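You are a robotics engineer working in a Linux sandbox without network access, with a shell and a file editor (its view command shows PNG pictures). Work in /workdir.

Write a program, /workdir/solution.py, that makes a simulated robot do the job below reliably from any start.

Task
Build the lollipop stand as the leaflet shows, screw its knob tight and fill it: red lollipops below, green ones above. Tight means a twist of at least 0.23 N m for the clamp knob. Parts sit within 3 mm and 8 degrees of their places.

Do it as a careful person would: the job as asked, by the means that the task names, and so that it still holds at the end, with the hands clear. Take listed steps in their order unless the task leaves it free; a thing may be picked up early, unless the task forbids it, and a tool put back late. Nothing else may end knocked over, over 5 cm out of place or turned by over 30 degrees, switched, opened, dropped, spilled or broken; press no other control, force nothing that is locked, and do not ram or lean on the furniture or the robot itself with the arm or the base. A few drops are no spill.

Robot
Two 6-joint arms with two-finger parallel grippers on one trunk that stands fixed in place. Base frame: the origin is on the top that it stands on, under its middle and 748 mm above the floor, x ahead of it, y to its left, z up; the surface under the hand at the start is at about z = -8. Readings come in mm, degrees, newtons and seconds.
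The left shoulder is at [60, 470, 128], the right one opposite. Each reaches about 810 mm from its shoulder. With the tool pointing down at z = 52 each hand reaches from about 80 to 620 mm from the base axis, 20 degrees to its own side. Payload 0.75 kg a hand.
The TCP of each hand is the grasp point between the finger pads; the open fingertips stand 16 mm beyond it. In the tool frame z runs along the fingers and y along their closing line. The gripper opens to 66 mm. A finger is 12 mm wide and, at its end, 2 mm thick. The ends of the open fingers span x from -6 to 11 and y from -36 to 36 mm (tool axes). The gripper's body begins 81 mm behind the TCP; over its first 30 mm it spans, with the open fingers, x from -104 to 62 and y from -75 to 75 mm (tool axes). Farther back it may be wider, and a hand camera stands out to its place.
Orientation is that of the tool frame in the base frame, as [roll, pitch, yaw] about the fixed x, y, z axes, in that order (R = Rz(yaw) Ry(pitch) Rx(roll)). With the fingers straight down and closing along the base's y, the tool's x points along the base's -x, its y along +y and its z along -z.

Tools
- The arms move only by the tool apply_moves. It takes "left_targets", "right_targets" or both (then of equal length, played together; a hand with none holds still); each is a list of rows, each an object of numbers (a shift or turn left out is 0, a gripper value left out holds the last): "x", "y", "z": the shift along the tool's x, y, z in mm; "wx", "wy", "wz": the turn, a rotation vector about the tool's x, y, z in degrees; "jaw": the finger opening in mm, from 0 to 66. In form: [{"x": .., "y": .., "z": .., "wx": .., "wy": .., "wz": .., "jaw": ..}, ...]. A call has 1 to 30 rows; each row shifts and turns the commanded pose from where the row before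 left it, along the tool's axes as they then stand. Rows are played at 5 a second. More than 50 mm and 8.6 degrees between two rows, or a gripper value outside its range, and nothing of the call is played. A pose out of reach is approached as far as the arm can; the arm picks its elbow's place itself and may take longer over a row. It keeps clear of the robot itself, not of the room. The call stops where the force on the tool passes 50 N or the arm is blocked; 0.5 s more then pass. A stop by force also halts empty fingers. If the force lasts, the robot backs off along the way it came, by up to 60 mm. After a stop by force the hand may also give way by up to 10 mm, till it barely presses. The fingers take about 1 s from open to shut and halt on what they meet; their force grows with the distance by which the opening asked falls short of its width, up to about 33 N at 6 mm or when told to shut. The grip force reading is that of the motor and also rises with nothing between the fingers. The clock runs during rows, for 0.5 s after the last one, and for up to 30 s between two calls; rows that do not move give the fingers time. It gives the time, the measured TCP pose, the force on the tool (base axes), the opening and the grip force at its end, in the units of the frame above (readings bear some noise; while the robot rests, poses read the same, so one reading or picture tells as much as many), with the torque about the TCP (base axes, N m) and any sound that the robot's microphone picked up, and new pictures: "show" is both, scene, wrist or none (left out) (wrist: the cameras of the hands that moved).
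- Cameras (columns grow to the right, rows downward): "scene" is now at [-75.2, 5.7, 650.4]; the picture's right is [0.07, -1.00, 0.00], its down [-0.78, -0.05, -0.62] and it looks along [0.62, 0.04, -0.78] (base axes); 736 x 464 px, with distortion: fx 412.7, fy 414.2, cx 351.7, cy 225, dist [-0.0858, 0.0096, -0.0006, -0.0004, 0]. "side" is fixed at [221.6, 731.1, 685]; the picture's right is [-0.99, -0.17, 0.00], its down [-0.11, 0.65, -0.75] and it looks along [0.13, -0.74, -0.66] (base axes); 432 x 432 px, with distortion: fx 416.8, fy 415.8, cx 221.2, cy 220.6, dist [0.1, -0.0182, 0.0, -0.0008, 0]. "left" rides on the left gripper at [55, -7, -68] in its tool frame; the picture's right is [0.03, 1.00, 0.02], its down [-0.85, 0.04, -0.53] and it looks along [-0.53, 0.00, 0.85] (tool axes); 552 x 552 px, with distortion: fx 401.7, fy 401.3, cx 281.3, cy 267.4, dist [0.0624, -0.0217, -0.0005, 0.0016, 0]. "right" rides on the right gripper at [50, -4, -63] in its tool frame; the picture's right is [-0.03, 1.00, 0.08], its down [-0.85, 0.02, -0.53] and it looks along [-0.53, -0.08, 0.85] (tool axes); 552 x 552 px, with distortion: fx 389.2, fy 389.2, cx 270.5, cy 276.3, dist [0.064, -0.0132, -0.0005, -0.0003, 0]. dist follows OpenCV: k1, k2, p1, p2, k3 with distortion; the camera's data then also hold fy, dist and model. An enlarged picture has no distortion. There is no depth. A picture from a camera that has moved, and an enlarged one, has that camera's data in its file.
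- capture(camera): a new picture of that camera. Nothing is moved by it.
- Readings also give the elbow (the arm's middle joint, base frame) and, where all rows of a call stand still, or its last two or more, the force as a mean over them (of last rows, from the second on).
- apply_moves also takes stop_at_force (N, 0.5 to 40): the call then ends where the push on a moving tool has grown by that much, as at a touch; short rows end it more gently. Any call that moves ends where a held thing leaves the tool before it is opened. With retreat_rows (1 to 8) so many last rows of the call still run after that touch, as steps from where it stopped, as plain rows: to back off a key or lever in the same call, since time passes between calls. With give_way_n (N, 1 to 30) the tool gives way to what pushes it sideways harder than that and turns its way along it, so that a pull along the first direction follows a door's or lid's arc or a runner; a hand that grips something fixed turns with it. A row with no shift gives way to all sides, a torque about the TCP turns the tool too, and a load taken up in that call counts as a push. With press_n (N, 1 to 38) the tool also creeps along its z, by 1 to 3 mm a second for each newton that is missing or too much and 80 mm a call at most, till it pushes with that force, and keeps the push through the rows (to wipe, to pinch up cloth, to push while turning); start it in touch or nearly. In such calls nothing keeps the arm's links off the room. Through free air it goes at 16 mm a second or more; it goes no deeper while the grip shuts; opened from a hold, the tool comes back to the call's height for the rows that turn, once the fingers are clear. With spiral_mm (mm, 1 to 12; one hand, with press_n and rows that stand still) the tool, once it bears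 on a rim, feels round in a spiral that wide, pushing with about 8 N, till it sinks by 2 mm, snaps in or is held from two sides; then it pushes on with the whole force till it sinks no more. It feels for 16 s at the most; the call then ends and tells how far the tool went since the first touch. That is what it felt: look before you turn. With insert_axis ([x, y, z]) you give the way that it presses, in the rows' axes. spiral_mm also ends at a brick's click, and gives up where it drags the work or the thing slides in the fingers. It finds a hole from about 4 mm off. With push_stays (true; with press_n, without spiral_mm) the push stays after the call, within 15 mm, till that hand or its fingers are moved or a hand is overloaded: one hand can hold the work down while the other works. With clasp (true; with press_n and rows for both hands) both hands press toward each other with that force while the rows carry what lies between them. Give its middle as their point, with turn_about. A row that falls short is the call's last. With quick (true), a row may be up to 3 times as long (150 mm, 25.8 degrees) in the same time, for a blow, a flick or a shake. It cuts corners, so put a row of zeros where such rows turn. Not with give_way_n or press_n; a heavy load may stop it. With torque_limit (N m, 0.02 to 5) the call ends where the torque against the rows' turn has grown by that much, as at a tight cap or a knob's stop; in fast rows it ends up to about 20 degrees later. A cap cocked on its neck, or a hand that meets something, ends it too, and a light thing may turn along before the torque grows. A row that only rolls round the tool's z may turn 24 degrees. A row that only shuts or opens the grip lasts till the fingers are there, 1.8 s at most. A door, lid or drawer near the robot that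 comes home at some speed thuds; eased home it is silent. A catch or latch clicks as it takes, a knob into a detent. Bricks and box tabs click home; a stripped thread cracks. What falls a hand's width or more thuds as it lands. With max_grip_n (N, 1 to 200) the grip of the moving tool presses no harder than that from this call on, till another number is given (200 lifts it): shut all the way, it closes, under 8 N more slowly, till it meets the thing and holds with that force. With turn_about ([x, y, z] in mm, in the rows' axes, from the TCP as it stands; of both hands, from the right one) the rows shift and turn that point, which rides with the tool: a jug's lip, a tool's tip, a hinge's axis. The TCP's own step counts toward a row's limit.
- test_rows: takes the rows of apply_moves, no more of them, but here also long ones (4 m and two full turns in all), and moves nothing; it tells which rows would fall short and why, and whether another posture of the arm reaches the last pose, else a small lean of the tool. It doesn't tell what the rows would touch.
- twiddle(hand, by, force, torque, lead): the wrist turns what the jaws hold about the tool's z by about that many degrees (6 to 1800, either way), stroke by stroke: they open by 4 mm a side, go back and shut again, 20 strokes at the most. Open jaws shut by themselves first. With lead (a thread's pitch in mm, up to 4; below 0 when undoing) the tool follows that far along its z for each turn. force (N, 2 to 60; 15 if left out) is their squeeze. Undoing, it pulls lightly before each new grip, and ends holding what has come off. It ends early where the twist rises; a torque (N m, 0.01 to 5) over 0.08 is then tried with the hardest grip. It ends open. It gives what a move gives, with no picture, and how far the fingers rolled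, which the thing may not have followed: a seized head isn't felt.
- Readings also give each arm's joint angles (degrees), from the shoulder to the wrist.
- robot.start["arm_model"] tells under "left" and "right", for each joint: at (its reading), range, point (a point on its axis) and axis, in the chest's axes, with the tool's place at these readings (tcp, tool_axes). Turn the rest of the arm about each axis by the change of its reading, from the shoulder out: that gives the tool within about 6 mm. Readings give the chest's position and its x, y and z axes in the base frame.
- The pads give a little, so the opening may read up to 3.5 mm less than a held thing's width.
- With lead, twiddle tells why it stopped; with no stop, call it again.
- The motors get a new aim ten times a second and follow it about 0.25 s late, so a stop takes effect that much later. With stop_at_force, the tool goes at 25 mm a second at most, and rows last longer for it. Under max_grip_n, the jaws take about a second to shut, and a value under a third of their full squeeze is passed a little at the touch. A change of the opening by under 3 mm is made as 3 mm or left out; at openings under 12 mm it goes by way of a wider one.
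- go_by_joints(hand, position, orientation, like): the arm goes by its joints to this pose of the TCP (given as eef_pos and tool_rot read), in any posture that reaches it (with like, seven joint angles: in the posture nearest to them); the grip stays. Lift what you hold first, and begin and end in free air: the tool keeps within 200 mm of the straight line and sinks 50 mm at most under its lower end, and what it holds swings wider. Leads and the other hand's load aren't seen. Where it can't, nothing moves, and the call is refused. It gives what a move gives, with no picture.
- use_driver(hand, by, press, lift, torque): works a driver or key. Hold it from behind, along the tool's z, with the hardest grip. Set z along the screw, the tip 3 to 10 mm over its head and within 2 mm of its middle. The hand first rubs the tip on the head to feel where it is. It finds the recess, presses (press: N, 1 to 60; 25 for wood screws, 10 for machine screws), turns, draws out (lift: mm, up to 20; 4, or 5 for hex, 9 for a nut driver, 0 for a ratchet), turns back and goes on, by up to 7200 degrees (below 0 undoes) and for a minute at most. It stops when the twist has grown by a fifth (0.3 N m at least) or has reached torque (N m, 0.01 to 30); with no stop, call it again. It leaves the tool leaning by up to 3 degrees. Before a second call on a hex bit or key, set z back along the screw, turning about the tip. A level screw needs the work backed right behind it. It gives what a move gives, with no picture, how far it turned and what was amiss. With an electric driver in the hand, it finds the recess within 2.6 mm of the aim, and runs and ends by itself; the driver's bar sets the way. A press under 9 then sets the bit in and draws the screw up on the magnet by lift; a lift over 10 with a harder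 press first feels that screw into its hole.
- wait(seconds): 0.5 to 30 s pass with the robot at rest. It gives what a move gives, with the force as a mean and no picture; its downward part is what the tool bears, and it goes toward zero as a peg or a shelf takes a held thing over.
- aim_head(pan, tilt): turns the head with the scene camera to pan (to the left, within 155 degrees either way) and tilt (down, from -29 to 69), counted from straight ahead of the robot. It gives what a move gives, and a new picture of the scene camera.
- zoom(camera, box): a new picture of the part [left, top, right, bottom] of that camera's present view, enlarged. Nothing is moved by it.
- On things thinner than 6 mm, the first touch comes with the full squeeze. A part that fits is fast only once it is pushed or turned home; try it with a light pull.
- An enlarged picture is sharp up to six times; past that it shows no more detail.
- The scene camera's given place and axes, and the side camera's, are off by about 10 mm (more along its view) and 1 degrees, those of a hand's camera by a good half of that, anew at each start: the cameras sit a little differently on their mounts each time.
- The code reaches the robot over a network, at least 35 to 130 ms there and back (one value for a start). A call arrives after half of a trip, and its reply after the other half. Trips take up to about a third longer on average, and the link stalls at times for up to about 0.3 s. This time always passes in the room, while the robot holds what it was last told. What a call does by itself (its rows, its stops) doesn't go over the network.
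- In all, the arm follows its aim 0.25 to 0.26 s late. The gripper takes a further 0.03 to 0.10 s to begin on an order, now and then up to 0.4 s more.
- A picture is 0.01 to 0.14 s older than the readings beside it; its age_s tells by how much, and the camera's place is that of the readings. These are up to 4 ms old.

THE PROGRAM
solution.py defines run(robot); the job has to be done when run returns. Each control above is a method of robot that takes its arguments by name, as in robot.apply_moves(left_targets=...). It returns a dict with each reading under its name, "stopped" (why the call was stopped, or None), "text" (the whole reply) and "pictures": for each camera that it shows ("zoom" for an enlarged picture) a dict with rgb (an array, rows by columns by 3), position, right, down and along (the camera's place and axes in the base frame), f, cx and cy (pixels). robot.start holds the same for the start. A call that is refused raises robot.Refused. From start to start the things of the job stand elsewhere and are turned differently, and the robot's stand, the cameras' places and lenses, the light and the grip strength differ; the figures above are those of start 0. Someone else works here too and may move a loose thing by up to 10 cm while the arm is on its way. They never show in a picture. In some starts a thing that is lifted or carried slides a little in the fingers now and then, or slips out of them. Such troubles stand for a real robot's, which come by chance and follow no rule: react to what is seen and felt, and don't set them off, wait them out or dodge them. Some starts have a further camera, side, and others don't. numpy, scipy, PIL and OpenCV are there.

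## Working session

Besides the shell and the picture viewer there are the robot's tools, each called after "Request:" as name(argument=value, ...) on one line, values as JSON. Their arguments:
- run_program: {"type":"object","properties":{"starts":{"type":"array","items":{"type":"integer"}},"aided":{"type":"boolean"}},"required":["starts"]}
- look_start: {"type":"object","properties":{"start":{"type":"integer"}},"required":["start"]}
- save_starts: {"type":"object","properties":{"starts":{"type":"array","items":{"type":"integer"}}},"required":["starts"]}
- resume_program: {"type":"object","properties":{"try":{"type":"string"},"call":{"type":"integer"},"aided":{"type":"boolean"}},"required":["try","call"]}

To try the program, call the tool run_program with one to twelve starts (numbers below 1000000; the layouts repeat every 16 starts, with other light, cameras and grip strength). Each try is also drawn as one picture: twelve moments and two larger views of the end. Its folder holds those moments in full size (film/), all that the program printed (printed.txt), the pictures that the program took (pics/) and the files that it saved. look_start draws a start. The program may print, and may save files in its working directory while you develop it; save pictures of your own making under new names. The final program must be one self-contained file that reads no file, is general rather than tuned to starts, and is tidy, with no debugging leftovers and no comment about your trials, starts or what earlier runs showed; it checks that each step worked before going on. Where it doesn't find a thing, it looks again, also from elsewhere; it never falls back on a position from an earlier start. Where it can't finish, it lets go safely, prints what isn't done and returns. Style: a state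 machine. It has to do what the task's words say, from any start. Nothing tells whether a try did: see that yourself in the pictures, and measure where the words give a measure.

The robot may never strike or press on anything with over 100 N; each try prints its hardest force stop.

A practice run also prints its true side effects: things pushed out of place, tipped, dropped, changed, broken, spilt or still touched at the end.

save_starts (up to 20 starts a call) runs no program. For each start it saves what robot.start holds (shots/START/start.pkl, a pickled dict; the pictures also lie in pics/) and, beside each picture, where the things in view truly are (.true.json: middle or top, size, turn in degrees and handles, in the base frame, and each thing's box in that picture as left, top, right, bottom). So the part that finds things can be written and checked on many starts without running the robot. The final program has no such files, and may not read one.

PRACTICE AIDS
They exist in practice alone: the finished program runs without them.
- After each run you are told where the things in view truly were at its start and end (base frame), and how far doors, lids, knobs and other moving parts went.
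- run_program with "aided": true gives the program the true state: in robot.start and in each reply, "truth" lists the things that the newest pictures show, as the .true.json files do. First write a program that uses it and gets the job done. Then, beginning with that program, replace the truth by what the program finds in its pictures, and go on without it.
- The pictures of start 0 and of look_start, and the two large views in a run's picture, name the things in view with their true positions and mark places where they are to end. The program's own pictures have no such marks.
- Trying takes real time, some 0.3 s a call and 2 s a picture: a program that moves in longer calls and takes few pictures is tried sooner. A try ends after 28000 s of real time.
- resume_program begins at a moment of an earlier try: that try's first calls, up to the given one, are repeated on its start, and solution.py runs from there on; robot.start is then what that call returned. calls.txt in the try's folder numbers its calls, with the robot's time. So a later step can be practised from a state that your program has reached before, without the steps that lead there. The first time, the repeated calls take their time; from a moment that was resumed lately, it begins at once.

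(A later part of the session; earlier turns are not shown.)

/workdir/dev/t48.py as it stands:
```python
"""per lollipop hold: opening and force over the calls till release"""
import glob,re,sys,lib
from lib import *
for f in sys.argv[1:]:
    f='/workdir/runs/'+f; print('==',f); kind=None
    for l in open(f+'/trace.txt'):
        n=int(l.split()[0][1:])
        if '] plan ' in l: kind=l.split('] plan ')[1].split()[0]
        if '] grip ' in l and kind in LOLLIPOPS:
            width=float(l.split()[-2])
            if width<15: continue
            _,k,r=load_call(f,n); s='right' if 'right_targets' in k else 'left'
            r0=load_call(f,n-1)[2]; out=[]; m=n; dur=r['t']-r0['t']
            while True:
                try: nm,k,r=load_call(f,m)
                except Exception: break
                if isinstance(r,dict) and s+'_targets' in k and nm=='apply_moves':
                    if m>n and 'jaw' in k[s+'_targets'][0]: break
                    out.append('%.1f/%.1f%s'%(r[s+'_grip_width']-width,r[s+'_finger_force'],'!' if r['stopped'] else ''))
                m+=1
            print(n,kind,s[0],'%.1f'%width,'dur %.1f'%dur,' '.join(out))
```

Request:
run_program(starts=[166,174,179,163,148,119,162,15], aided=true)

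```text
start 166: the program ran to its end; ended at 1955 s after 1318 calls; force stops 0; side effects: none; picture: runs/046_start166/film.png
truly, at the start (base frame, mm): large tier middle [233.0, 160.0, 8.0], turned 170.0 degrees; small tier middle [204.0, -205.0, 8.0], turned 130.0 degrees; spacer sleeve middle [359.0, -303.0, 14.0], turned 18.0 degrees; red lollipop middle [505.0, 265.0, 2.0], turned -97.0 degrees; green lollipop middle [408.0, 185.0, 6.0], turned 12.0 degrees; green lollipop middle [196.0, -9.0, 2.0], turned -134.0 degrees; red lollipop middle [429.0, 67.0, 2.0], turned -43.0 degrees; green lollipop middle [557.0, -262.0, 2.0], turned 80.0 degrees; red lollipop middle [120.0, -5.0, 2.0], turned -4.0 degrees; green lollipop middle [405.0, -64.0, 2.0], turned -34.0 degrees; red lollipop middle [288.0, -303.0, 2.0], turned 174.0 degrees; clamp knob middle [371.0, -438.0, 8.0], turned -94.0 degrees; lollipop stand foot middle [329.0, -78.0, 66.0], turned -128.0 degrees; lollipop holder middle [400.0, 97.0, 15.0], turned -156.0 degrees; lollipop holder middle [432.0, -268.0, 12.0], turned -83.0 degrees; leaflet middle [689.0, -52.0, 136.0], turned -87.0 degrees
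truly, at the end (base frame, mm): large tier middle [329.0, -78.0, 45.0], turned -36.0 degrees; small tier middle [329.0, -79.0, 109.0], turned 141.0 degrees; spacer sleeve middle [329.0, -79.0, 77.0], turned 62.0 degrees; red lollipop middle [320.0, -18.0, 76.0], turned 122.0 degrees; green lollipop middle [350.0, -51.0, 140.0], turned -39.0 degrees; green lollipop middle [308.0, -105.0, 140.0], turned -97.0 degrees; red lollipop middle [339.0, -139.0, 76.0], turned -43.0 degrees; green lollipop middle [304.0, -56.0, 140.0], turned -76.0 degrees; red lollipop middle [389.0, -68.0, 76.0], turned 95.0 degrees; green lollipop middle [355.0, -101.0, 140.0], turned -32.0 degrees; red lollipop middle [271.0, -87.0, 76.0], turned -132.0 degrees; clamp knob middle [329.0, -78.0, 135.0], turned 13.0 degrees; lollipop holder middle [432.0, -268.0, 12.0], turned -83.0 degrees
Setback in pick: the sleeve is no longer where it was
The knob is tight with a twist of 0.41 N m.
Setback in pick: the right arm stopped: stopped in row 1 (right hand): the held thing left the tool; the commanded pose is now the measured one
Setback in pick: the left arm stopped: stopped in row 2 (left hand): the held thing left the tool; the commanded pose is now the measured one
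Setback in pick: the right arm stopped: stopped in row 5 (right hand): the held thing left the tool; the commanded pose is now the measured one
Setback in pick: the right arm stopped: stopped in row 2 (right hand): the held thing left the tool; the commanded pose is now the measured one
The stand is built, tight and filled.

start 174: the program ran to its end; ended at 1924 s after 1253 calls; force stops 0; side effects: ls red broken; ls red broken; ls red is still touched; picture: runs/046_start174/film.png
truly, at the start (base frame, mm): large tier middle [152.0, 193.0, 5.0], turned 151.0 degrees; small tier middle [182.0, -217.0, 5.0], turned -100.0 degrees; spacer sleeve middle [451.0, -361.0, 12.0], turned 25.0 degrees; red lollipop middle [261.0, 169.0, 4.0], turned 90.0 degrees; green lollipop middle [477.0, 78.0, 0.0], turned 99.0 degrees; green lollipop middle [335.0, 138.0, 0.0], turned -17.0 degrees; red lollipop middle [316.0, -109.0, 0.0], turned -48.0 degrees; green lollipop middle [466.0, 14.0, 0.0], turned -131.0 degrees; red lollipop middle [431.0, -76.0, 0.0], turned 88.0 degrees; green lollipop middle [568.0, -154.0, 0.0], turned -161.0 degrees; red lollipop middle [265.0, -398.0, 0.0], turned -95.0 degrees; clamp knob middle [494.0, -71.0, 5.0], turned -64.0 degrees; lollipop holder middle [393.0, -211.0, 10.0], turned -84.0 degrees; lollipop stand foot middle [297.0, 3.0, 65.0], turned -131.0 degrees; lollipop holder middle [405.0, 218.0, 10.0], turned -94.0 degrees; leaflet middle [659.0, -42.0, 131.0], turned -79.0 degrees
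truly, at the end (base frame, mm): large tier middle [286.0, 2.0, 43.0], turned 126.0 degrees; small tier middle [286.0, 2.0, 110.0], turned -146.0 degrees; spacer sleeve middle [286.0, 2.0, 77.0], turned 61.0 degrees; red lollipop middle [323.0, 460.0, 340.0], turned 132.0 degrees; green lollipop middle [477.0, 78.0, 0.0], turned 99.0 degrees; green lollipop middle [335.0, 138.0, 0.0], turned -17.0 degrees; red lollipop middle [317.0, -106.0, 4.0], turned -84.0 degrees; green lollipop middle [466.0, 14.0, 0.0], turned -131.0 degrees; red lollipop middle [348.0, -9.0, 75.0], turned 158.0 degrees; green lollipop middle [568.0, -154.0, 0.0], turned -161.0 degrees; red lollipop middle [276.0, -60.0, 76.0], turned 77.0 degrees; clamp knob middle [286.0, 2.0, 137.0], turned -22.0 degrees; lollipop holder middle [393.0, -211.0, 10.0], turned -84.0 degrees
Setback in pick: the left arm stopped: stopped in row 1 (left hand): the held thing left the tool; the commanded pose is now the measured one
Setback in pick: the fingers did not close on the red
Setback in pick: the fingers did not close on the red
Setback in pick: the fingers did not close on the red
Setback in check_knob: no free way for the left arm
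The knob is tight with a twist of 0.40 N m.
Setback in pick: the right arm stopped: stopped in row 3 (right hand): the held thing left the tool; the commanded pose is now the measured one
The red has slipped out of the fingers.
Setback in pick: the fingers did not close on the red
Setback in pick: the fingers did not close on the red
Setback in pick: the fingers did not close on the red
Setback in pick: the red is no longer where it was
Setback in pick: the fingers did not close on the red
Setback in pick: the left fingers no longer feel the red
The red has slipped out of the fingers.
Setback in pick: the fingers did not close on the red
Setback in pick: the fingers did not close on the red
Not done: red, red, green, green, green, green

start 179: the program ran to its end; ended at 2288 s after 1423 calls; force stops 0; side effects: ls red broken; picture: runs/046_start179/film.png
truly, at the start (base frame, mm): large tier middle [135.0, 247.0, 8.0], turned -16.0 degrees; small tier middle [233.0, -121.0, 8.0], turned -7.0 degrees; spacer sleeve middle [93.0, -101.0, 14.0], turned 22.0 degrees; red lollipop middle [433.0, 370.0, 2.0], turned 16.0 degrees; green lollipop middle [112.0, 58.0, 2.0], turned 149.0 degrees; green lollipop middle [356.0, 167.0, 2.0], turned 53.0 degrees; red lollipop middle [331.0, -19.0, 2.0], turned 113.0 degrees; green lollipop middle [249.0, -309.0, 2.0], turned -153.0 degrees; red lollipop middle [485.0, 156.0, 2.0], turned -1.0 degrees; green lollipop middle [478.0, -309.0, 2.0], turned -53.0 degrees; red lollipop middle [214.0, -388.0, 6.0], turned 180.0 degrees; clamp knob middle [397.0, -91.0, 8.0], turned -134.0 degrees; lollipop holder middle [335.0, -171.0, 12.0], turned -86.0 degrees; lollipop stand foot middle [237.0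, 30.0, 67.0], turned -42.0 degrees; lollipop holder middle [361.0, 257.0, 12.0], turned -69.0 degrees; leaflet middle [594.0, 57.0, 120.0], turned -86.0 degrees
truly, at the end (base frame, mm): large tier middle [233.0, 27.0, 45.0], turned 138.0 degrees; small tier middle [233.0, 27.0, 112.0], turned 135.0 degrees; spacer sleeve middle [233.0, 27.0, 78.0], turned 161.0 degrees; red lollipop middle [230.0, 88.0, 77.0], turned 132.0 degrees; green lollipop middle [210.0, 51.0, 143.0], turned 49.0 degrees; green lollipop middle [258.0, 2.0, 143.0], turned 97.0 degrees; red lollipop middle [171.0, 24.0, 77.0], turned -74.0 degrees; green lollipop middle [209.0, 1.0, 143.0], turned 80.0 degrees; red lollipop middle [237.0, -32.0, 77.0], turned -139.0 degrees; green lollipop middle [260.0, 52.0, 143.0], turned -142.0 degrees; red lollipop middle [295.0, 30.0, 77.0], turned 115.0 degrees; clamp knob middle [233.0, 27.0, 138.0], turned -56.0 degrees; lollipop holder middle [361.0, 257.0, 12.0], turned -69.0 degrees
Setback in pick: the large tier is no longer where it was
The knob is tight with a twist of 0.37 N m.
Setback in drag: the left arm stopped: stopped in row 1 (left hand): the held thing left the tool; the commanded pose is now the measured one
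Setback in plan: no hand can take the red where it lies
Setback in pick: the fingers did not close on the red
Setback in pick: the fingers did not close on the red
The stand is built, tight and filled.

start 163: the program ran to its end; ended at 1742 s after 1158 calls; force stops 0; side effects: ls red broken; ls red is still touched; picture: runs/046_start163/film.png
truly, at the start (base frame, mm): large tier middle [135.0, 247.0, 8.0], turned -16.0 degrees; small tier middle [233.0, -121.0, 8.0], turned -7.0 degrees; spacer sleeve middle [93.0, -101.0, 14.0], turned 22.0 degrees; red lollipop middle [392.0, 321.0, 2.0], turned 33.0 degrees; green lollipop middle [110.0, 56.0, 2.0], turned 149.0 degrees; green lollipop middle [359.0, 204.0, 9.0], turned 115.0 degrees; red lollipop middle [331.0, 5.0, 2.0], turned -107.0 degrees; green lollipop middle [251.0, -306.0, 2.0], turned -153.0 degrees; red lollipop middle [425.0, 81.0, 2.0], turned -92.0 degrees; green lollipop middle [373.0, -307.0, 2.0], turned -117.0 degrees; red lollipop middle [171.0, -382.0, 6.0], turned 163.0 degrees; clamp knob middle [397.0, -91.0, 8.0], turned -134.0 degrees; lollipop stand foot middle [237.0, 30.0, 67.0], turned -42.0 degrees; lollipop holder middle [335.0, -171.0, 12.0], turned -86.0 degrees; lollipop holder middle [361.0, 257.0, 12.0], turned -69.0 degrees; leaflet middle [594.0, 57.0, 120.0], turned -86.0 degrees
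truly, at the end (base frame, mm): large tier middle [234.0, 25.0, 45.0], turned 45.0 degrees; small tier middle [234.0, 25.0, 112.0], turned 131.0 degrees; spacer sleeve middle [233.0, 25.0, 78.0], turned 158.0 degrees; red lollipop middle [296.0, 25.0, 77.0], turned 33.0 degrees; green lollipop middle [110.0, 56.0, 2.0], turned 149.0 degrees; green lollipop middle [360.0, 204.0, 9.0], turned 115.0 degrees; red lollipop middle [231.0, -37.0, 77.0], turned 107.0 degrees; green lollipop middle [251.0, -306.0, 2.0], turned -153.0 degrees; red lollipop middle [234.0, 88.0, 77.0], turned -99.0 degrees; green lollipop middle [373.0, -307.0, 2.0], turned -117.0 degrees; red lollipop middle [323.0, -446.0, 360.0], turned 158.0 degrees; clamp knob middle [234.0, 25.0, 138.0], turned -24.0 degrees; lollipop holder middle [363.0, 257.0, 12.0], turned -69.0 degrees
Setback in pick: the large tier is no longer where it was
The knob did not go home.
The knob is tight with a twist of 0.38 N m.
Setback in drag: the right arm stopped: stopped in row 1 (right hand): the held thing left the tool; the commanded pose is now the measured one
Setback in aim: the left arm stopped: stopped in row 8 (left hand): the held thing left the tool; the commanded pose is now the measured one
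Setback in insert: the left fingers no longer feel the red
The red has slipped out of the fingers.
Setback in verify: the red is not to be seen at its seat
Setback in pick: the right arm stopped: stopped in row 2 (right hand): the held thing left the tool; the commanded pose is now the measured one
Setback in drag: the right arm stopped: stopped in row 1 (right hand): the held thing left the tool; the commanded pose is now the measured one
Setback in pick: the right arm stopped: stopped in row 1 (right hand): the held thing left the tool; the commanded pose is now the measured one
Setback in pick: the right arm stopped: stopped in row 1 (right hand): the held thing left the tool; the commanded pose is now the measured one
Setback in replan: there is no place to lay the red down
Setback in replan: there is no place to lay the red down
Setback in replan: there is no place to lay the red down
Setback in replan: there is no place to lay the red down
Setback in replan: there is no place to lay the red down
Setback in clearing the hands: there is no place to lay the red down
Setback in clearing the hands: there is no place to lay the red down
Setback in clearing the hands: there is no place to lay the red down
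Setback in clearing the hands: there is no place to lay the red down
Not done: red, green, green, green, green

start 148: the program ran to its end; ended at 1643 s after 1065 calls; force stops 0; side effects: ls red broken; picture: runs/046_start148/film.png
truly, at the start (base frame, mm): large tier middle [117.0, 250.0, 11.0], turned -70.0 degrees; small tier middle [212.0, -92.0, 11.0], turned 152.0 degrees; spacer sleeve middle [438.0, -171.0, 18.0], turned -178.0 degrees; red lollipop middle [433.0, 347.0, 17.0], turned -50.0 degrees; green lollipop middle [505.0, 139.0, 19.0], turned 18.0 degrees; green lollipop middle [391.0, 230.0, 40.0], turned 139.0 degrees; red lollipop middle [489.0, 364.0, 6.0], turned -25.0 degrees; green lollipop middle [404.0, 112.0, 6.0], turned -178.0 degrees; red lollipop middle [494.0, 90.0, 6.0], turned 169.0 degrees; green lollipop middle [285.0, -307.0, 6.0], turned -37.0 degrees; red lollipop middle [474.0, -75.0, 6.0], turned -37.0 degrees; clamp knob middle [196.0, -290.0, 11.0], turned 78.0 degrees; lollipop stand foot middle [285.0, 59.0, 74.0], turned -79.0 degrees; lollipop holder middle [374.0, -149.0, 16.0], turned -92.0 degrees; lollipop holder middle [417.0, 262.0, 19.0], turned -77.0 degrees; leaflet middle [634.0, -51.0, 140.0], turned -83.0 degrees
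truly, at the end (base frame, mm): large tier middle [287.0, 58.0, 51.0], turned -80.0 degrees; small tier middle [287.0, 58.0, 120.0], turned 100.0 degrees; spacer sleeve middle [288.0, 58.0, 86.0], turned 87.0 degrees; red lollipop middle [323.0, 111.0, 84.0], turned 107.0 degrees; green lollipop middle [505.0, 139.0, 19.0], turned 18.0 degrees; green lollipop middle [391.0, 230.0, 40.0], turned 139.0 degrees; red lollipop middle [235.0, 94.0, 84.0], turned -161.0 degrees; green lollipop middle [404.0, 112.0, 6.0], turned -178.0 degrees; red lollipop middle [491.0, 90.0, 12.0], turned -149.0 degrees; green lollipop middle [285.0, -307.0, 6.0], turned -37.0 degrees; red lollipop middle [248.0, 6.0, 84.0], turned 94.0 degrees; clamp knob middle [287.0, 58.0, 148.0], turned -85.0 degrees; lollipop holder middle [416.0, 262.0, 19.0], turned -76.0 degrees
The knob is tight with a twist of 0.38 N m.
Setback in pick: the right arm stopped: stopped in row 1 (right hand): the held thing left the tool; the commanded pose is now the measured one
Setback in pick: the left arm stopped: stopped in row 1 (left hand): the held thing left the tool; the commanded pose is now the measured one
Setback in pick: the left arm stopped: stopped in row 1 (left hand): the held thing left the tool; the commanded pose is now the measured one
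Setback in pick: the fingers did not close on the red
Setback in pick: the fingers did not close on the red
Setback in pick: the fingers did not close on the red
Setback in pick: the red is no longer where it was
Setback in pick: the red is no longer where it was
Setback in pick: the red is no longer where it was
Setback in pick: the fingers did not close on the red
Setback in pick: the fingers did not close on the red
Not done: red, green, green, green, green

start 119: the program ran to its end; ended at 743 s after 523 calls; force stops 0; side effects: none; picture: runs/046_start119/film.png
truly, at the start (base frame, mm): large tier middle [157.0, 258.0, 9.0], turned 68.0 degrees; small tier middle [284.0, -103.0, 9.0], turned -99.0 degrees; spacer sleeve middle [307.0, -244.0, 16.0], turned 158.0 degrees; red lollipop middle [404.0, 244.0, 22.0], turned -49.0 degrees; green lollipop middle [359.0, 86.0, 3.0], turned 37.0 degrees; green lollipop middle [369.0, 479.0, 3.0], turned -77.0 degrees; red lollipop middle [464.0, 319.0, 3.0], turned -117.0 degrees; green lollipop middle [86.0, -43.0, 3.0], turned 24.0 degrees; red lollipop middle [371.0, 66.0, 9.0], turned -73.0 degrees; green lollipop middle [392.0, -253.0, 3.0], turned 154.0 degrees; red lollipop middle [263.0, -352.0, 3.0], turned -124.0 degrees; clamp knob middle [193.0, -109.0, 9.0], turned 174.0 degrees; lollipop stand foot middle [277.0, 44.0, 74.0], turned -124.0 degrees; lollipop holder middle [415.0, -163.0, 18.0], turned -70.0 degrees; lollipop holder middle [374.0, 254.0, 14.0], turned -85.0 degrees; leaflet middle [634.0, 155.0, 133.0], turned -81.0 degrees
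truly, at the end (base frame, mm): large tier middle [277.0, 44.0, 51.0], turned 56.0 degrees; small tier middle [277.0, 45.0, 123.0], turned -124.0 degrees; spacer sleeve middle [277.0, 45.0, 87.0], turned 17.0 degrees; red lollipop middle [404.0, 244.0, 22.0], turned -49.0 degrees; green lollipop middle [422.0, 35.0, 3.0], turned 37.0 degrees; green lollipop middle [369.0, 479.0, 3.0], turned -77.0 degrees; red lollipop middle [464.0, 319.0, 3.0], turned -117.0 degrees; green lollipop middle [140.0, -222.0, 3.0], turned -78.0 degrees; red lollipop middle [147.0, 44.0, 3.0], turned -25.0 degrees; green lollipop middle [392.0, -253.0, 3.0], turned 154.0 degrees; red lollipop middle [183.0, -119.0, 3.0], turned -91.0 degrees; clamp knob middle [308.0, -401.0, 11.0], turned -37.0 degrees; lollipop holder middle [374.0, 254.0, 14.0], turned -85.0 degrees
Setback in plan: no hand can take the knob where it lies
Setback in plan: no hand can take the knob where it lies
Setback in plan: no hand can take the knob where it lies
Setback in plan: no hand can take the knob where it lies
Setback in plan: no hand can take the knob where it lies
Setback in plan: no hand can take the knob where it lies
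Setback in plan: no hand can take the knob where it lies
Not done: knob, red, red, red, red, green, green, green, green, tightening the knob

start 162: the program ran to its end; ended at 1623 s after 1116 calls; force stops 0; side effects: ls red broken; picture: runs/046_start162/film.png
truly, at the start (base frame, mm): large tier middle [182.0, 131.0, 12.0], turned 129.0 degrees; small tier middle [255.0, -385.0, 12.0], turned -47.0 degrees; spacer sleeve middle [501.0, -366.0, 19.0], turned -92.0 degrees; red lollipop middle [494.0, 165.0, 6.0], turned -38.0 degrees; green lollipop middle [406.0, -46.0, 6.0], turned 27.0 degrees; green lollipop middle [329.0, 47.0, 6.0], turned 69.0 degrees; red lollipop middle [454.0, 124.0, 6.0], turned -59.0 degrees; green lollipop middle [122.0, -100.0, 6.0], turned -139.0 degrees; red lollipop middle [416.0, -297.0, 6.0], turned -108.0 degrees; green lollipop middle [134.0, -284.0, 6.0], turned 78.0 degrees; red lollipop middle [240.0, -240.0, 6.0], turned -150.0 degrees; clamp knob middle [131.0, -308.0, 12.0], turned -178.0 degrees; lollipop holder middle [386.0, 101.0, 20.0], turned -62.0 degrees; lollipop stand foot middle [276.0, -119.0, 78.0], turned -87.0 degrees; lollipop holder middle [371.0, -335.0, 16.0], turned -80.0 degrees; leaflet middle [627.0, -94.0, 122.0], turned -76.0 degrees
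truly, at the end (base frame, mm): large tier middle [275.0, -118.0, 54.0], turned -178.0 degrees; small tier middle [276.0, -119.0, 127.0], turned -87.0 degrees; spacer sleeve middle [276.0, -118.0, 90.0], turned -98.0 degrees; red lollipop middle [218.0, 111.0, 10.0], turned 63.0 degrees; green lollipop middle [406.0, -46.0, 6.0], turned 27.0 degrees; green lollipop middle [329.0, 47.0, 6.0], turned 69.0 degrees; red lollipop middle [323.0, -67.0, 89.0], turned -133.0 degrees; green lollipop middle [122.0, -100.0, 6.0], turned -139.0 degrees; red lollipop middle [328.0, -164.0, 89.0], turned 105.0 degrees; green lollipop middle [134.0, -284.0, 6.0], turned 78.0 degrees; red lollipop middle [224.0, -74.0, 89.0], turned -75.0 degrees; clamp knob middle [276.0, -119.0, 157.0], turned -52.0 degrees; lollipop holder middle [370.0, -336.0, 16.0], turned -80.0 degrees
The knob is tight with a twist of 0.37 N m.
Setback in pick: the left arm stopped: stopped in row 1 (left hand): the held thing left the tool; the commanded pose is now the measured one
Setback in pick: the fingers did not close on the red
Setback in pick: the fingers did not close on the red
Setback in pick: the fingers did not close on the red
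Setback in pick: the fingers did not close on the red
Setback in pick: the fingers did not close on the red
Setback in pick: the fingers did not close on the red
Setback in pick: the fingers did not close on the red
Not done: red, green, green, green, green

start 15: the program ran to its end; ended at 1246 s after 881 calls; force stops 0; side effects: ls red broken; ls red broken; ls red broken; ls red broken; picture: runs/046_start15/film.png
truly, at the start (base frame, mm): large tier middle [200.0, 268.0, 5.0], turned 4.0 degrees; small tier middle [161.0, -309.0, 5.0], turned 132.0 degrees; spacer sleeve middle [336.0, -159.0, 11.0], turned 108.0 degrees; red lollipop middle [363.0, 407.0, -1.0], turned -32.0 degrees; green lollipop middle [272.0, 424.0, -1.0], turned -100.0 degrees; green lollipop middle [480.0, 32.0, 3.0], turned -99.0 degrees; red lollipop middle [145.0, 111.0, -1.0], turned -161.0 degrees; green lollipop middle [464.0, -189.0, -1.0], turned 43.0 degrees; red lollipop middle [497.0, -97.0, -1.0], turned 139.0 degrees; green lollipop middle [164.0, -204.0, -1.0], turned -71.0 degrees; red lollipop middle [462.0, 151.0, -1.0], turned -47.0 degrees; clamp knob middle [226.0, -61.0, 5.0], turned 134.0 degrees; lollipop holder middle [404.0, 298.0, 12.0], turned -76.0 degrees; lollipop stand foot middle [287.0, 93.0, 66.0], turned -132.0 degrees; lollipop holder middle [390.0, -100.0, 9.0], turned -85.0 degrees; leaflet middle [646.0, 156.0, 126.0], turned -79.0 degrees
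truly, at the end (base frame, mm): large tier middle [287.0, 93.0, 43.0], turned -133.0 degrees; small tier middle [287.0, 93.0, 111.0], turned -43.0 degrees; spacer sleeve middle [288.0, 93.0, 77.0], turned -40.0 degrees; red lollipop middle [364.0, 409.0, 0.0], turned -33.0 degrees; green lollipop middle [272.0, 424.0, -1.0], turned -100.0 degrees; green lollipop middle [480.0, 32.0, 3.0], turned -99.0 degrees; red lollipop middle [117.0, 111.0, 0.0], turned -174.0 degrees; green lollipop middle [464.0, -189.0, -1.0], turned 43.0 degrees; red lollipop middle [498.0, -97.0, -1.0], turned 139.0 degrees; green lollipop middle [164.0, -204.0, -1.0], turned -71.0 degrees; red lollipop middle [461.0, 152.0, -1.0], turned -48.0 degrees; clamp knob middle [287.0, 92.0, 138.0], turned 143.0 degrees; lollipop holder middle [404.0, 298.0, 12.0], turned -76.0 degrees
The knob is tight with a twist of 0.37 N m.
Setback in pick: the left arm stopped: stopped in row 1 (left hand): the held thing left the tool; the commanded pose is now the measured one
Setback in pick: the left arm stopped: stopped in row 1 (left hand): the held thing left the tool; the commanded pose is now the measured one
Setback in pick: the left arm stopped: stopped in row 1 (left hand): the held thing left the tool; the commanded pose is now the measured one
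Setback in pick: the left arm stopped: stopped in row 1 (left hand): the held thing left the tool; the commanded pose is now the measured one
The red has slipped out of the fingers.
Setback in pick: the fingers did not close on the red
Setback in pick: the fingers did not close on the red
Setback in pick: the left fingers no longer feel the red
The red has slipped out of the fingers.
Setback in pick: the left arm stopped: stopped in row 1 (left hand): the held thing left the tool; the commanded pose is now the measured one
Not done: red, red, red, red, green, green, green, green
```

```bash
cd /workdir/dev; export OMP_NUM_THREADS=1; sed -i 's/if width<15: continue/if 6<width<15: continue/' t48.py; python3 t48.py 046_start15 046_start166 046_start162 046_start179 046_start163 | cut -c1-130
```

```text
== /workdir/runs/046_start15
779 red l 24.4 dur 1.0 -2.6/27.2 -2.0/0.1! -2.0/0.1 -2.0/0.0 -2.0/0.0 -2.0/0.0
802 red l 24.6 dur 1.0 -1.5/0.0
825 red l 23.7 dur 1.2 -1.6/0.1
850 red l 23.7 dur 1.2 -1.3/1.8 -1.6/0.0 -1.6/0.1 -1.6/0.1 -1.6/0.1 -1.6/0.1
== /workdir/runs/046_start166
160 green r 23.0 dur 1.0 -1.0/12.4 -0.7/7.3 -0.7/7.5 -0.7/7.6 -0.7/7.5
771 red l 23.2 dur 1.6 -0.2/7.8 -0.2/7.7 -0.2/7.7 -0.2/7.5 -0.2/7.6 -0.2/7.4 -0.2/7.2 -0.2/7.3 -0.2/7.5 -0.2/7.9 -0.2/7.5 -0.2/7.4
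840 red r 23.0 dur 1.5 -0.7/8.7 -0.7/6.7 -0.7/6.9 -0.7/7.2 -0.7/7.4 -0.7/6.5 -0.7/7.2 -0.7/7.2 -0.7/7.0 -0.7/6.6 -0.7/7.4 -0.7/6.8
905 red r 3.3 dur 1.0 -0.4/7.1 -0.4/7.1
930 red l 23.2 dur 1.5 -0.5/10.6 -0.5/9.6 -0.5/10.8 -0.5/9.9 -0.5/9.7 -0.5/10.2 -0.5/9.9 -0.5/9.9 -0.5/10.0 -0.5/9.9 -0.5/9.8 -0.5
983 red l 23.2 dur 1.7 -0.2/9.8 -0.2/8.6 -0.2/10.0 -0.2/9.1 -0.2/9.8 -0.2/9.5 -0.2/9.7
1041 red r 23.0 dur 1.0 -1.4/11.8 -0.7/6.0 -0.7/6.2 -0.7/6.4 -0.7/6.4 -0.7/6.0 -0.7/6.5 -0.7/6.2 -0.7/6.1 -0.7/6.3 -0.7/6.3 -0.7/6
1102 green l 23.0 dur 1.5 -1.8/4.1 -2.8/27.5! -2.8/27.5 -2.8/27.4 -2.8/27.5 -2.8/27.7 -2.8/27.5 -2.8/28.0 -2.8/27.7 -2.8/27.3 -2.8
1162 green r 23.0 dur 1.1 -1.0/6.6 -0.7/7.0 -0.7/7.7 -0.7/7.2 -0.7/7.0 -0.7/7.4 -0.7/7.7 -0.7/7.3 -0.7/6.9 -0.7/6.4 -0.7/7.3 -0.7/
1222 green r 23.0 dur 1.0 -1.0/12.1 -2.8/27.3! -2.8/27.6 -2.8/28.0 -2.8/28.1 -2.8/28.1 -2.8/28.0 -2.8/27.8 -3.2/28.0 -3.2/27.9 -3.
1282 green r 23.0 dur 1.2 -1.0/6.2 -2.5/28.7! -2.5/28.1 -2.5/28.6 -2.5/28.2 -2.5/28.9 -2.5/29.1 -2.5/28.2 -2.5/28.1 -2.5/28.1 -2.5
== /workdir/runs/046_start162
160 red r 25.6 dur 1.1 -0.3/4.4 -0.5/3.7 -0.5/3.5 -0.5/4.0 -0.5/3.8 -0.5/3.4 -0.5/3.4 -0.5/3.2
706 red r 26.1 dur 1.0 -0.9/2.2 -0.9/3.3 -0.9/3.0 -0.9/2.2 -0.9/3.0 -0.9/2.9 -0.9/2.9 -0.9/3.5
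765 red l 26.1 dur 0.9 -2.5/3.7 -2.5/3.7 -2.5/3.8 -2.5/3.5 -2.5/3.7 -2.5/3.7 -2.5/3.5 -2.5/3.5 -2.5/2.9 -2.5/3.4 -2.5/3.6 -2.5/3.1
821 red l 26.1 dur 1.0 -1.0/1.9 -1.0/0.9 -1.0/1.1 -1.0/1.6 -1.0/1.5 -1.0/1.2 -1.0/1.3 -1.0/1.2 -1.0/1.6 -1.0/1.7 -1.0/1.6 -1.0/1.6
932 red l 26.4 dur 1.0 -1.8/0.1
954 red l 25.6 dur 0.9 -2.0/0.1
980 red l 26.1 dur 0.9 -1.5/0.0
1004 red l 25.6 dur 1.1 -1.9/0.1
1028 red l 26.4 dur 1.0 -1.6/0.0
1048 red l 25.6 dur 0.9 -1.9/0.4
1071 red l 25.6 dur 1.0 -1.2/2.5 -1.2/2.3 -1.2/2.5 -1.2/2.0 -1.2/2.3 -1.2/2.3 -1.2/2.4
1109 red r 26.4 dur 1.2 -1.2/0.0
== /workdir/runs/046_start179
161 red l 23.1 dur 1.7 0.1/10.1 0.1/9.6 0.1/9.6 0.1/10.1 0.1/10.2
782 red r 23.8 dur 1.0 -0.1/5.5 -0.1/5.0 -0.1/4.9 -0.1/5.2 -0.2/5.4 -0.2/5.3 -0.2/5.4 -0.2/5.4 -0.2/5.1 -0.2/5.2 -0.2/5.4 -0.2/5.2
840 red l 23.6 dur 1.2 -0.8/5.4 -0.8/5.7 -0.8/5.7 -0.8/6.1 -0.8/5.6 -0.8/5.8 -0.8/5.5 -0.8/5.9 -0.8/5.7 -0.8/5.8 -0.8/5.4
916 red l 23.6 dur 1.1 -0.5/4.4 -0.5/4.8 -0.5/4.6 -0.5/4.0 -0.5/4.3 -0.5/4.3 -0.5/4.8
947 red l 23.8 dur 1.0 -0.1/5.6 -0.1/5.2 -0.1/5.1 -0.1/5.8 -0.1/5.5 -0.1/5.3 -0.1/5.7 -0.1/5.1 -0.1/5.4 -0.1/5.8 -0.1/5.1 -0.1/5.8
1026 red l 3.3 dur 1.8 -1.1/4.3 -1.1/4.0
1052 red l 23.8 dur 1.0 -1.5/0.0
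1077 red r 23.8 dur 1.2 -1.2/0.2
1102 red l 23.6 dur 1.2 -1.0/5.6 -1.0/5.3 -1.0/5.9 -1.0/5.5 -1.0/6.5 -1.0/5.7
1134 red r 23.6 dur 1.0 -0.7/4.1 -0.7/4.3 -0.7/5.0 -0.7/4.5 -0.7/4.3 -0.7/4.7 -0.7/4.4 -0.7/4.1 -0.7/4.1 -0.7/4.3 -0.7/4.3 -0.7/4.
1200 green l 23.9 dur 1.7 0.1/7.2 0.1/7.6 -0.1/7.1 -0.1/6.6 -0.1/7.1 -0.1/7.1 -0.1/6.9 -0.1/7.0 -0.1/7.2 0.1/7.1 0.1/7.8
1252 green r 23.6 dur 1.2 -0.4/3.6 -0.4/3.9 -0.4/3.6 -0.4/4.5 -0.4/4.3 -0.4/4.2 -0.4/3.6 -0.4/3.9 -0.4/4.4 -0.4/4.1 -0.4/4.1 -0.4/
1316 green l 23.1 dur 1.2 0.1/10.6 0.0/10.0 0.0/11.0 0.0/10.1 0.0/10.2 0.0/10.6 0.0/10.2 0.0/10.0 0.0/10.7 0.0/10.4 0.0/10.7 0.0/9
1375 green r 23.8 dur 1.3 -0.1/5.1 -0.1/5.0 -0.1/5.0 -0.1/4.9 -0.1/4.6 -0.1/5.2 -0.1/4.8 -0.1/4.8 -0.1/4.8 -0.1/4.3 -0.1/5.1 -0.1/
== /workdir/runs/046_start163
160 red r 23.8 dur 1.1 -0.5/7.9 -0.7/7.9 -0.7/8.0 -0.7/7.8 -0.7/7.6
811 red l 23.9 dur 1.5 -0.2/9.6 -0.2/9.8 -0.2/9.6 -0.2/10.1 -0.2/10.0
841 red l 23.6 dur 1.0 -1.1/6.1 -1.3/5.1 -1.3/5.8 -1.3/5.6 -2.6/1.5! -2.6/1.7 -2.6/1.6 -2.6/1.8 -2.6/1.4 -2.6/1.5 -2.6/2.2 -2.8/0.
896 red r 23.6 dur 1.0 -1.1/10.9 -1.5/1.4! -1.5/1.3 -1.5/1.6 -1.5/1.4 -1.5/1.1 -1.5/1.5 -1.5/1.3 -1.5/1.3 -1.5/1.3 -1.5/1.6 -1.5/0
958 red l 23.1 dur 1.6 0.2/10.0 0.2/10.0 0.2/10.5 0.2/10.5 0.2/10.3 0.2/10.6 0.2/10.2 0.2/10.3 0.2/9.9 0.2/10.1 0.2/10.6 0.2/9.7 0
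1027 red l 23.9 dur 1.7 -0.1/8.6 -0.1/8.7 -0.1/8.4 -0.1/9.2 -0.1/8.7 -0.1/8.6 -0.1/8.8 -0.1/9.0 -0.1/8.3 -0.1/8.0 -0.1/8.9 -0.1/9.
1099 red r 3.3 dur 1.0 -0.6/5.4 -0.6/5.2
1143 red r 25.9 dur 0.9 -2.4/27.7 -3.4/24.6! -3.4/24.5 -3.4/24.5
```

```bash
cd /workdir/dev; wc -l src/*; cat src/30_arm*
```

```text
    29 src/00_head.py
   201 src/10_geometry.py
    99 src/20_shapes.py
   240 src/30_arm.py
   120 src/40_pictures.py
   179 src/45_fit.py
   157 src/50_rig.py
   137 src/60_calibration.py
   420 src/70_survey.py
   221 src/80_planner.py
   472 src/90_job.py
  2275 total
# -------------------------------------------------------------------------------- arms

UPPER_ARM = np.array([59.55, 0, 300])
FOREARM, HAND = 300.0, 199.7
LOWEST = np.array([-120, -75, 20, -170, 14, -170]) * DEG
HIGHEST = np.array([120, 66, 170, 170, 122, 170]) * DEG
PARKED = np.array([0, -25, 90, 0, 100, 0]) * DEG
SAG = np.array([0, 0.145, 0.11, 0.53, 0.16, 1.0]) * DEG     # for each N m of weight
DRAG = np.array([0, 0.085, 0.062, 0.05, 0.06, 0]) * DEG     # by friction, for each N m
PLAY = 0.14 * DEG                                           # by friction, with no weight
FAST, SLOW, GENTLE = 36.0, 9.0, 3.0                         # mm a row


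class Arm:
    """One arm.  Its joint angles and poses are the true ones, as far as calibration knows."""

    def __init__(self, robot, side):
        self.robot, self.side = robot, side
        self.nominal = shift([60, 470 if side == "left" else -470, 127.9])
        self.shoulder = self.nominal    # the readings keep to the nominal one
        self.signs = np.array([-1, 1, 1, -1, 1, -1]) if side == "left" else np.ones(6)
        self.error = np.zeros(6)        # true joint angles less those read
        self.trim = np.zeros(6)         # what the motors have lately fallen short by
        self.command = None             # the pose the motors aim at, where that is known
        self.load = self.hold = None    # the body in the fingers, and its pose in the tool frame
        self.note(robot.start)
        self.lens = Picture(robot.start["pictures"][side])
        self.camera = inv(self.tool) @ self.lens.pose

    def note(self, reply):
        pose = shift(reply[self.side + "_eef_pos"])
        pose[:3, :3] = Rotation.from_euler("xyz", reply[self.side + "_tool_rot"], True).as_matrix()
        self.read = np.delete(reply[self.side + "_joint angles"], 2) * self.signs * DEG
        finer = self.solve(self.shoulder @ inv(self.nominal) @ pose)
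        if finer is not None and abs(finer - self.read).max() < DEG:
            self.read = finer
        self.opening = reply[self.side + "_grip_width"]
        self.squeezes = reply[self.side + "_finger_force"] > 0.7
        self.reply = reply

    @property
    def joints(self):
        return self.read + self.error

    @property
    def tool(self):
        return self.tool_at(self.joints)

    def frames(self, joints):
        """The pose of the link behind each joint."""
        frames, pose = [], self.shoulder
        steps = (0, 0, UPPER_ARM, FOREARM * Z, 0, 0)
        for step, axis, value in zip(steps, (Z, Y, Y, Z, Y, Z), joints):
            link = turn(axis * value)
            link[:3, 3] = step
            pose = pose @ link
            frames.append(pose)
        return frames

    def tool_at(self, joints):
        return self.frames(joints)[5] @ shift(HAND * Z)

    def solve(self, pose):
        pose = inv(self.shoulder) @ pose
        wrist = pose[:3, 3] - HAND * pose[:3, 2]
        upper, crook = norm(UPPER_ARM), math.atan2(UPPER_ARM[0], UPPER_ARM[2])
        cosine = (wrist @ wrist - upper ** 2 - FOREARM ** 2) / (2 * upper * FOREARM)
        if abs(cosine) > 1:
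            return None
        waist, bend = math.atan2(wrist[1], wrist[0]), math.acos(cosine)
        lean = (math.atan2(math.hypot(wrist[0], wrist[1]), wrist[2])
                - math.atan2(FOREARM * math.sin(bend), upper + FOREARM * cosine))
        rest = turn(-Y * (lean + bend)) @ turn(-Z * waist) @ pose
        return np.array([waist, lean - crook, bend + crook, math.atan2(rest[1, 2], rest[0, 2]),
                         math.atan2(math.hypot(rest[0, 2], rest[1, 2]), rest[2, 2]),
                         math.atan2(rest[2, 1], -rest[2, 0])])

    def leeway(self, joints):
        """How far the nearest joint limit is."""
        return min((joints - self.error - LOWEST).min(), (HIGHEST - joints + self.error).min())

    def reach(self, pose, leeway=0.0):
        """The joint angles for a tool pose, or None."""
        joints = self.solve(pose)
        return None if joints is None or self.leeway(joints) < leeway else joints

    def bodies(self, joints=None, opening=None):
        """The hand, its fingers and camera, the forearm and the upper arm."""
        frames = self.frames(self.joints if joints is None else joints)
        tool = frames[5] @ shift(HAND * Z)
        half = Y * (self.opening if opening is None else opening) / 2
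        return [Body("left finger", tool @ shift(half)), Body("right finger", tool @ shift(-half)),
                Body("hand", tool), Body("camera", tool @ self.camera),
                Body("forearm", frames[2]), Body("upper arm", frames[1])]

    def carried(self, joints=None):
        """The load as a list of bodies."""
        tool = self.tool if joints is None else self.tool_at(joints)
        return [self.load.at(tool @ self.hold)] if self.load else []

    def weight(self, joints):
        """The torque of the arm's own weight at each joint, in N m."""
        frames = self.frames(joints)
        masses = ((1, 0.79, (22, 0, 207)), (2, 0.32, (0, 0, 106)), (3, 0.41, (0, 0, -49)),
                  (4, 0.115, (0, 0, 47)), (5, 0.84, (-17, 0, 102)))
        torques = []
        for joint, (frame, axis) in enumerate(zip(frames, (2, 1, 1, 2, 1, 2))):
            lever = sum(mass * (put(frames[link], np.array(middle)) - frame[:3, 3])
                        for link, mass, middle in masses if link >= joint)
            torques.append(9.81e-3 * (frame[1, axis] * lever[0] - frame[0, axis] * lever[1]))
        return np.array(torques)

    def play(self, rows):
        """Plays rows.  After a stop it is no longer known where the motors aim."""
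        for first in range(0, len(rows), 30):
            targets = {self.side + "_targets": rows[first:first + 30]}
            self.note(self.robot.apply_moves(**targets))
            if self.reply["stopped"] or "out of reach" in self.reply["text"]:
                self.command = None
                why = self.reply["stopped"] or "a pose is out of its reach"
                raise Setback(f"the {self.side} arm stopped: {why}")
            if self.load and not self.squeezes:
                self.command = None
                raise Setback(f"the {self.side} fingers no longer feel the {self.load.kind}")

    def allows(self, path):
        """Whether the robot's own check lets the arm go through the joint angles."""
        lengths = np.cumsum([0, *norm(np.diff(path, axis=0), axis=1)])
        stations = np.array([np.interp(np.linspace(0, lengths[-1], 30), lengths, column)
                             for column in np.transpose(path)]).T
        rows, _ = rows_through(self.command, [self.aim(joints) for joints in stations])
        reply = self.robot.test_rows(**{self.side + "_targets": rows})
        trace("  oracle", reply["text"][-220:]) if "fall short" in reply["text"] else 0  # DEV
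        return "fall short" not in reply["text"]

    def anchor(self):
        """In free air: makes the motors aim at a known pose, where the arm is."""
        self.trim = np.zeros(6)
        aim = self.aim(self.joints)
        pose = self.nominal @ inv(self.shoulder) @ aim
        turns = Rotation.from_matrix(pose[:3, :3]).as_euler("xyz", True)
        self.note(self.robot.go_by_joints(
            hand=self.side, position=pose[:3, 3].tolist(), orientation=turns.tolist(),
            like=np.insert(self.read * self.signs / DEG, 2, 0).tolist()))
        self.command = aim

    def follow(self, path, speed):
        """Goes through the joint angles, leading each joint by its sag and its friction."""
        dense = np.vstack([np.linspace(a, b, math.ceil(abs(b - a).max() / (3 * DEG)), False)
                           for a, b in zip(path, path[1:])] + [path[-1]])
        poses = [self.tool_at(joints) for joints in dense]
        lengths = [max(norm(b[:3, 3] - a[:3, 3]), 230 * norm(b[:3, :3] - a[:3, :3]), 250 * swing)
                   for a, b, swing in zip(poses, poses[1:], abs(np.diff(dense, axis=0)).max(1))]
        lengths = np.cumsum([0] + lengths)
        count = math.ceil(lengths[-1] / speed) + 2
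        strides = np.cumsum([min(k + 1, count - k, 3) for k in range(count)])
        stations = np.array([np.interp(strides / strides[-1] * lengths[-1], lengths, column)
                             for column in dense.T]).T
        ways = np.clip(np.diff(stations, axis=0, prepend=dense[:1]) / (0.01 * DEG), -1, 1)
        known = self.command is not None
        aims = [self.command if known else self.aim(self.joints)]
        for joints, way in zip(stations, ways):
            aims += poses_between(aims[-1], self.aim(joints, way), 48, 8.4 * DEG)
        rows, aim = rows_through(aims[0], aims[1:])
        self.play(rows + [{"x": 0}])
        self.command = aim if known else None

    def aim(self, joints, way=0):
        """The pose that the motors must aim at for the joints to get there, each going its way."""
        weight = self.weight(joints)
        lead = self.trim - SAG * weight + (PLAY + DRAG * abs(weight)) * way
        return self.tool_at(joints - self.error + lead)

    def line(self, start, goal, leeway=-3 * DEG):
        """Joint angles along the straight way between two tool poses, or None."""
        path = [self.reach(pose, leeway) for pose in (start, *poses_between(start, goal, 8, 4 * DEG))]
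        if any(joints is None for joints in path) or abs(np.diff(path, axis=0)).max() > 25 * DEG:
            return None
        return path

    def slide(self, goal, speed=SLOW):
        """Goes straight to a tool pose."""
        path = self.line(self.tool, goal)
        if path is None:
            raise Setback(f"the {self.side} arm cannot go straight there")
        self.follow(path, speed)
        return path[-1]

    def settle(self, goal, speed=SLOW):
        """Goes straight to a tool pose in free air, and learns what it falls short by."""
        wanted = self.slide(goal, speed)
        self.trim = np.clip(self.trim + 0.7 * (wanted - self.joints), -1.5 * DEG, 1.5 * DEG)

    def arrive(self, goal, back, tolerance):
        """Comes to a tool pose from the way back, and again till it meets it."""
        self.settle(shift(10 * back) @ goal)
        for limit in (tolerance, tolerance, 1.5 * tolerance, 3.5):
            self.settle(goal, GENTLE)
            miss = self.tool[:3, 3] - goal[:3, 3]
            trace("  arrive", miss, turn_of(self.tool @ inv(goal)) / DEG)  # DEV
            if norm(miss - 0.5 * (miss @ back) * back) < limit:
                return
            self.slide(shift(8 * back) @ goal)
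        raise Setback(f"the {self.side} hand does not get to its place")

    def grip(self, opening):
        self.play([{"jaw": float(np.clip(opening, 0, 66))}])

    def holds(self, width):
        return self.squeezes and width - 5 < self.opening < width + 3

    def roll(self, turned):
        """Turns the last joint alone."""
        rows, self.command = rows_through(self.command, [self.command @ turn(Z * turned)])
        self.play(rows)

    @property
    def twist(self):
        """The torque against a roll to the right, with the wrist's own friction, in N m."""
        return -self.tool_at(self.read)[:3, 2] @ self.reply[self.side + "_ft_torque"]


def poses_between(start, goal, stride, swing):
    """Poses along the straight way after the start, no farther apart than stride and swing."""
    step = np.r_[goal[:3, 3] - start[:3, 3], turn_of(goal @ inv(start))]
    count = math.ceil(max(norm(step[:3]) / stride, norm(step[3:]) / swing, 1))
    return [nudged(start, step * (k + 1) / count) for k in range(count)]


def rows_through(aim, poses):
    """Rows from the aim through the poses, rounded as the robot rounds them, and their end."""
    rows = []
    for pose in poses:
        move = inv(aim) @ pose
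        step, swing = move[:3, 3].round(1), (turn_of(move) / DEG).round(2)
        aim = aim @ shift(step) @ turn(swing * DEG)
        rows.append(dict(zip(("x", "y", "z", "wx", "wy", "wz"), np.r_[step, swing].tolist())))
    return rows, aim
```

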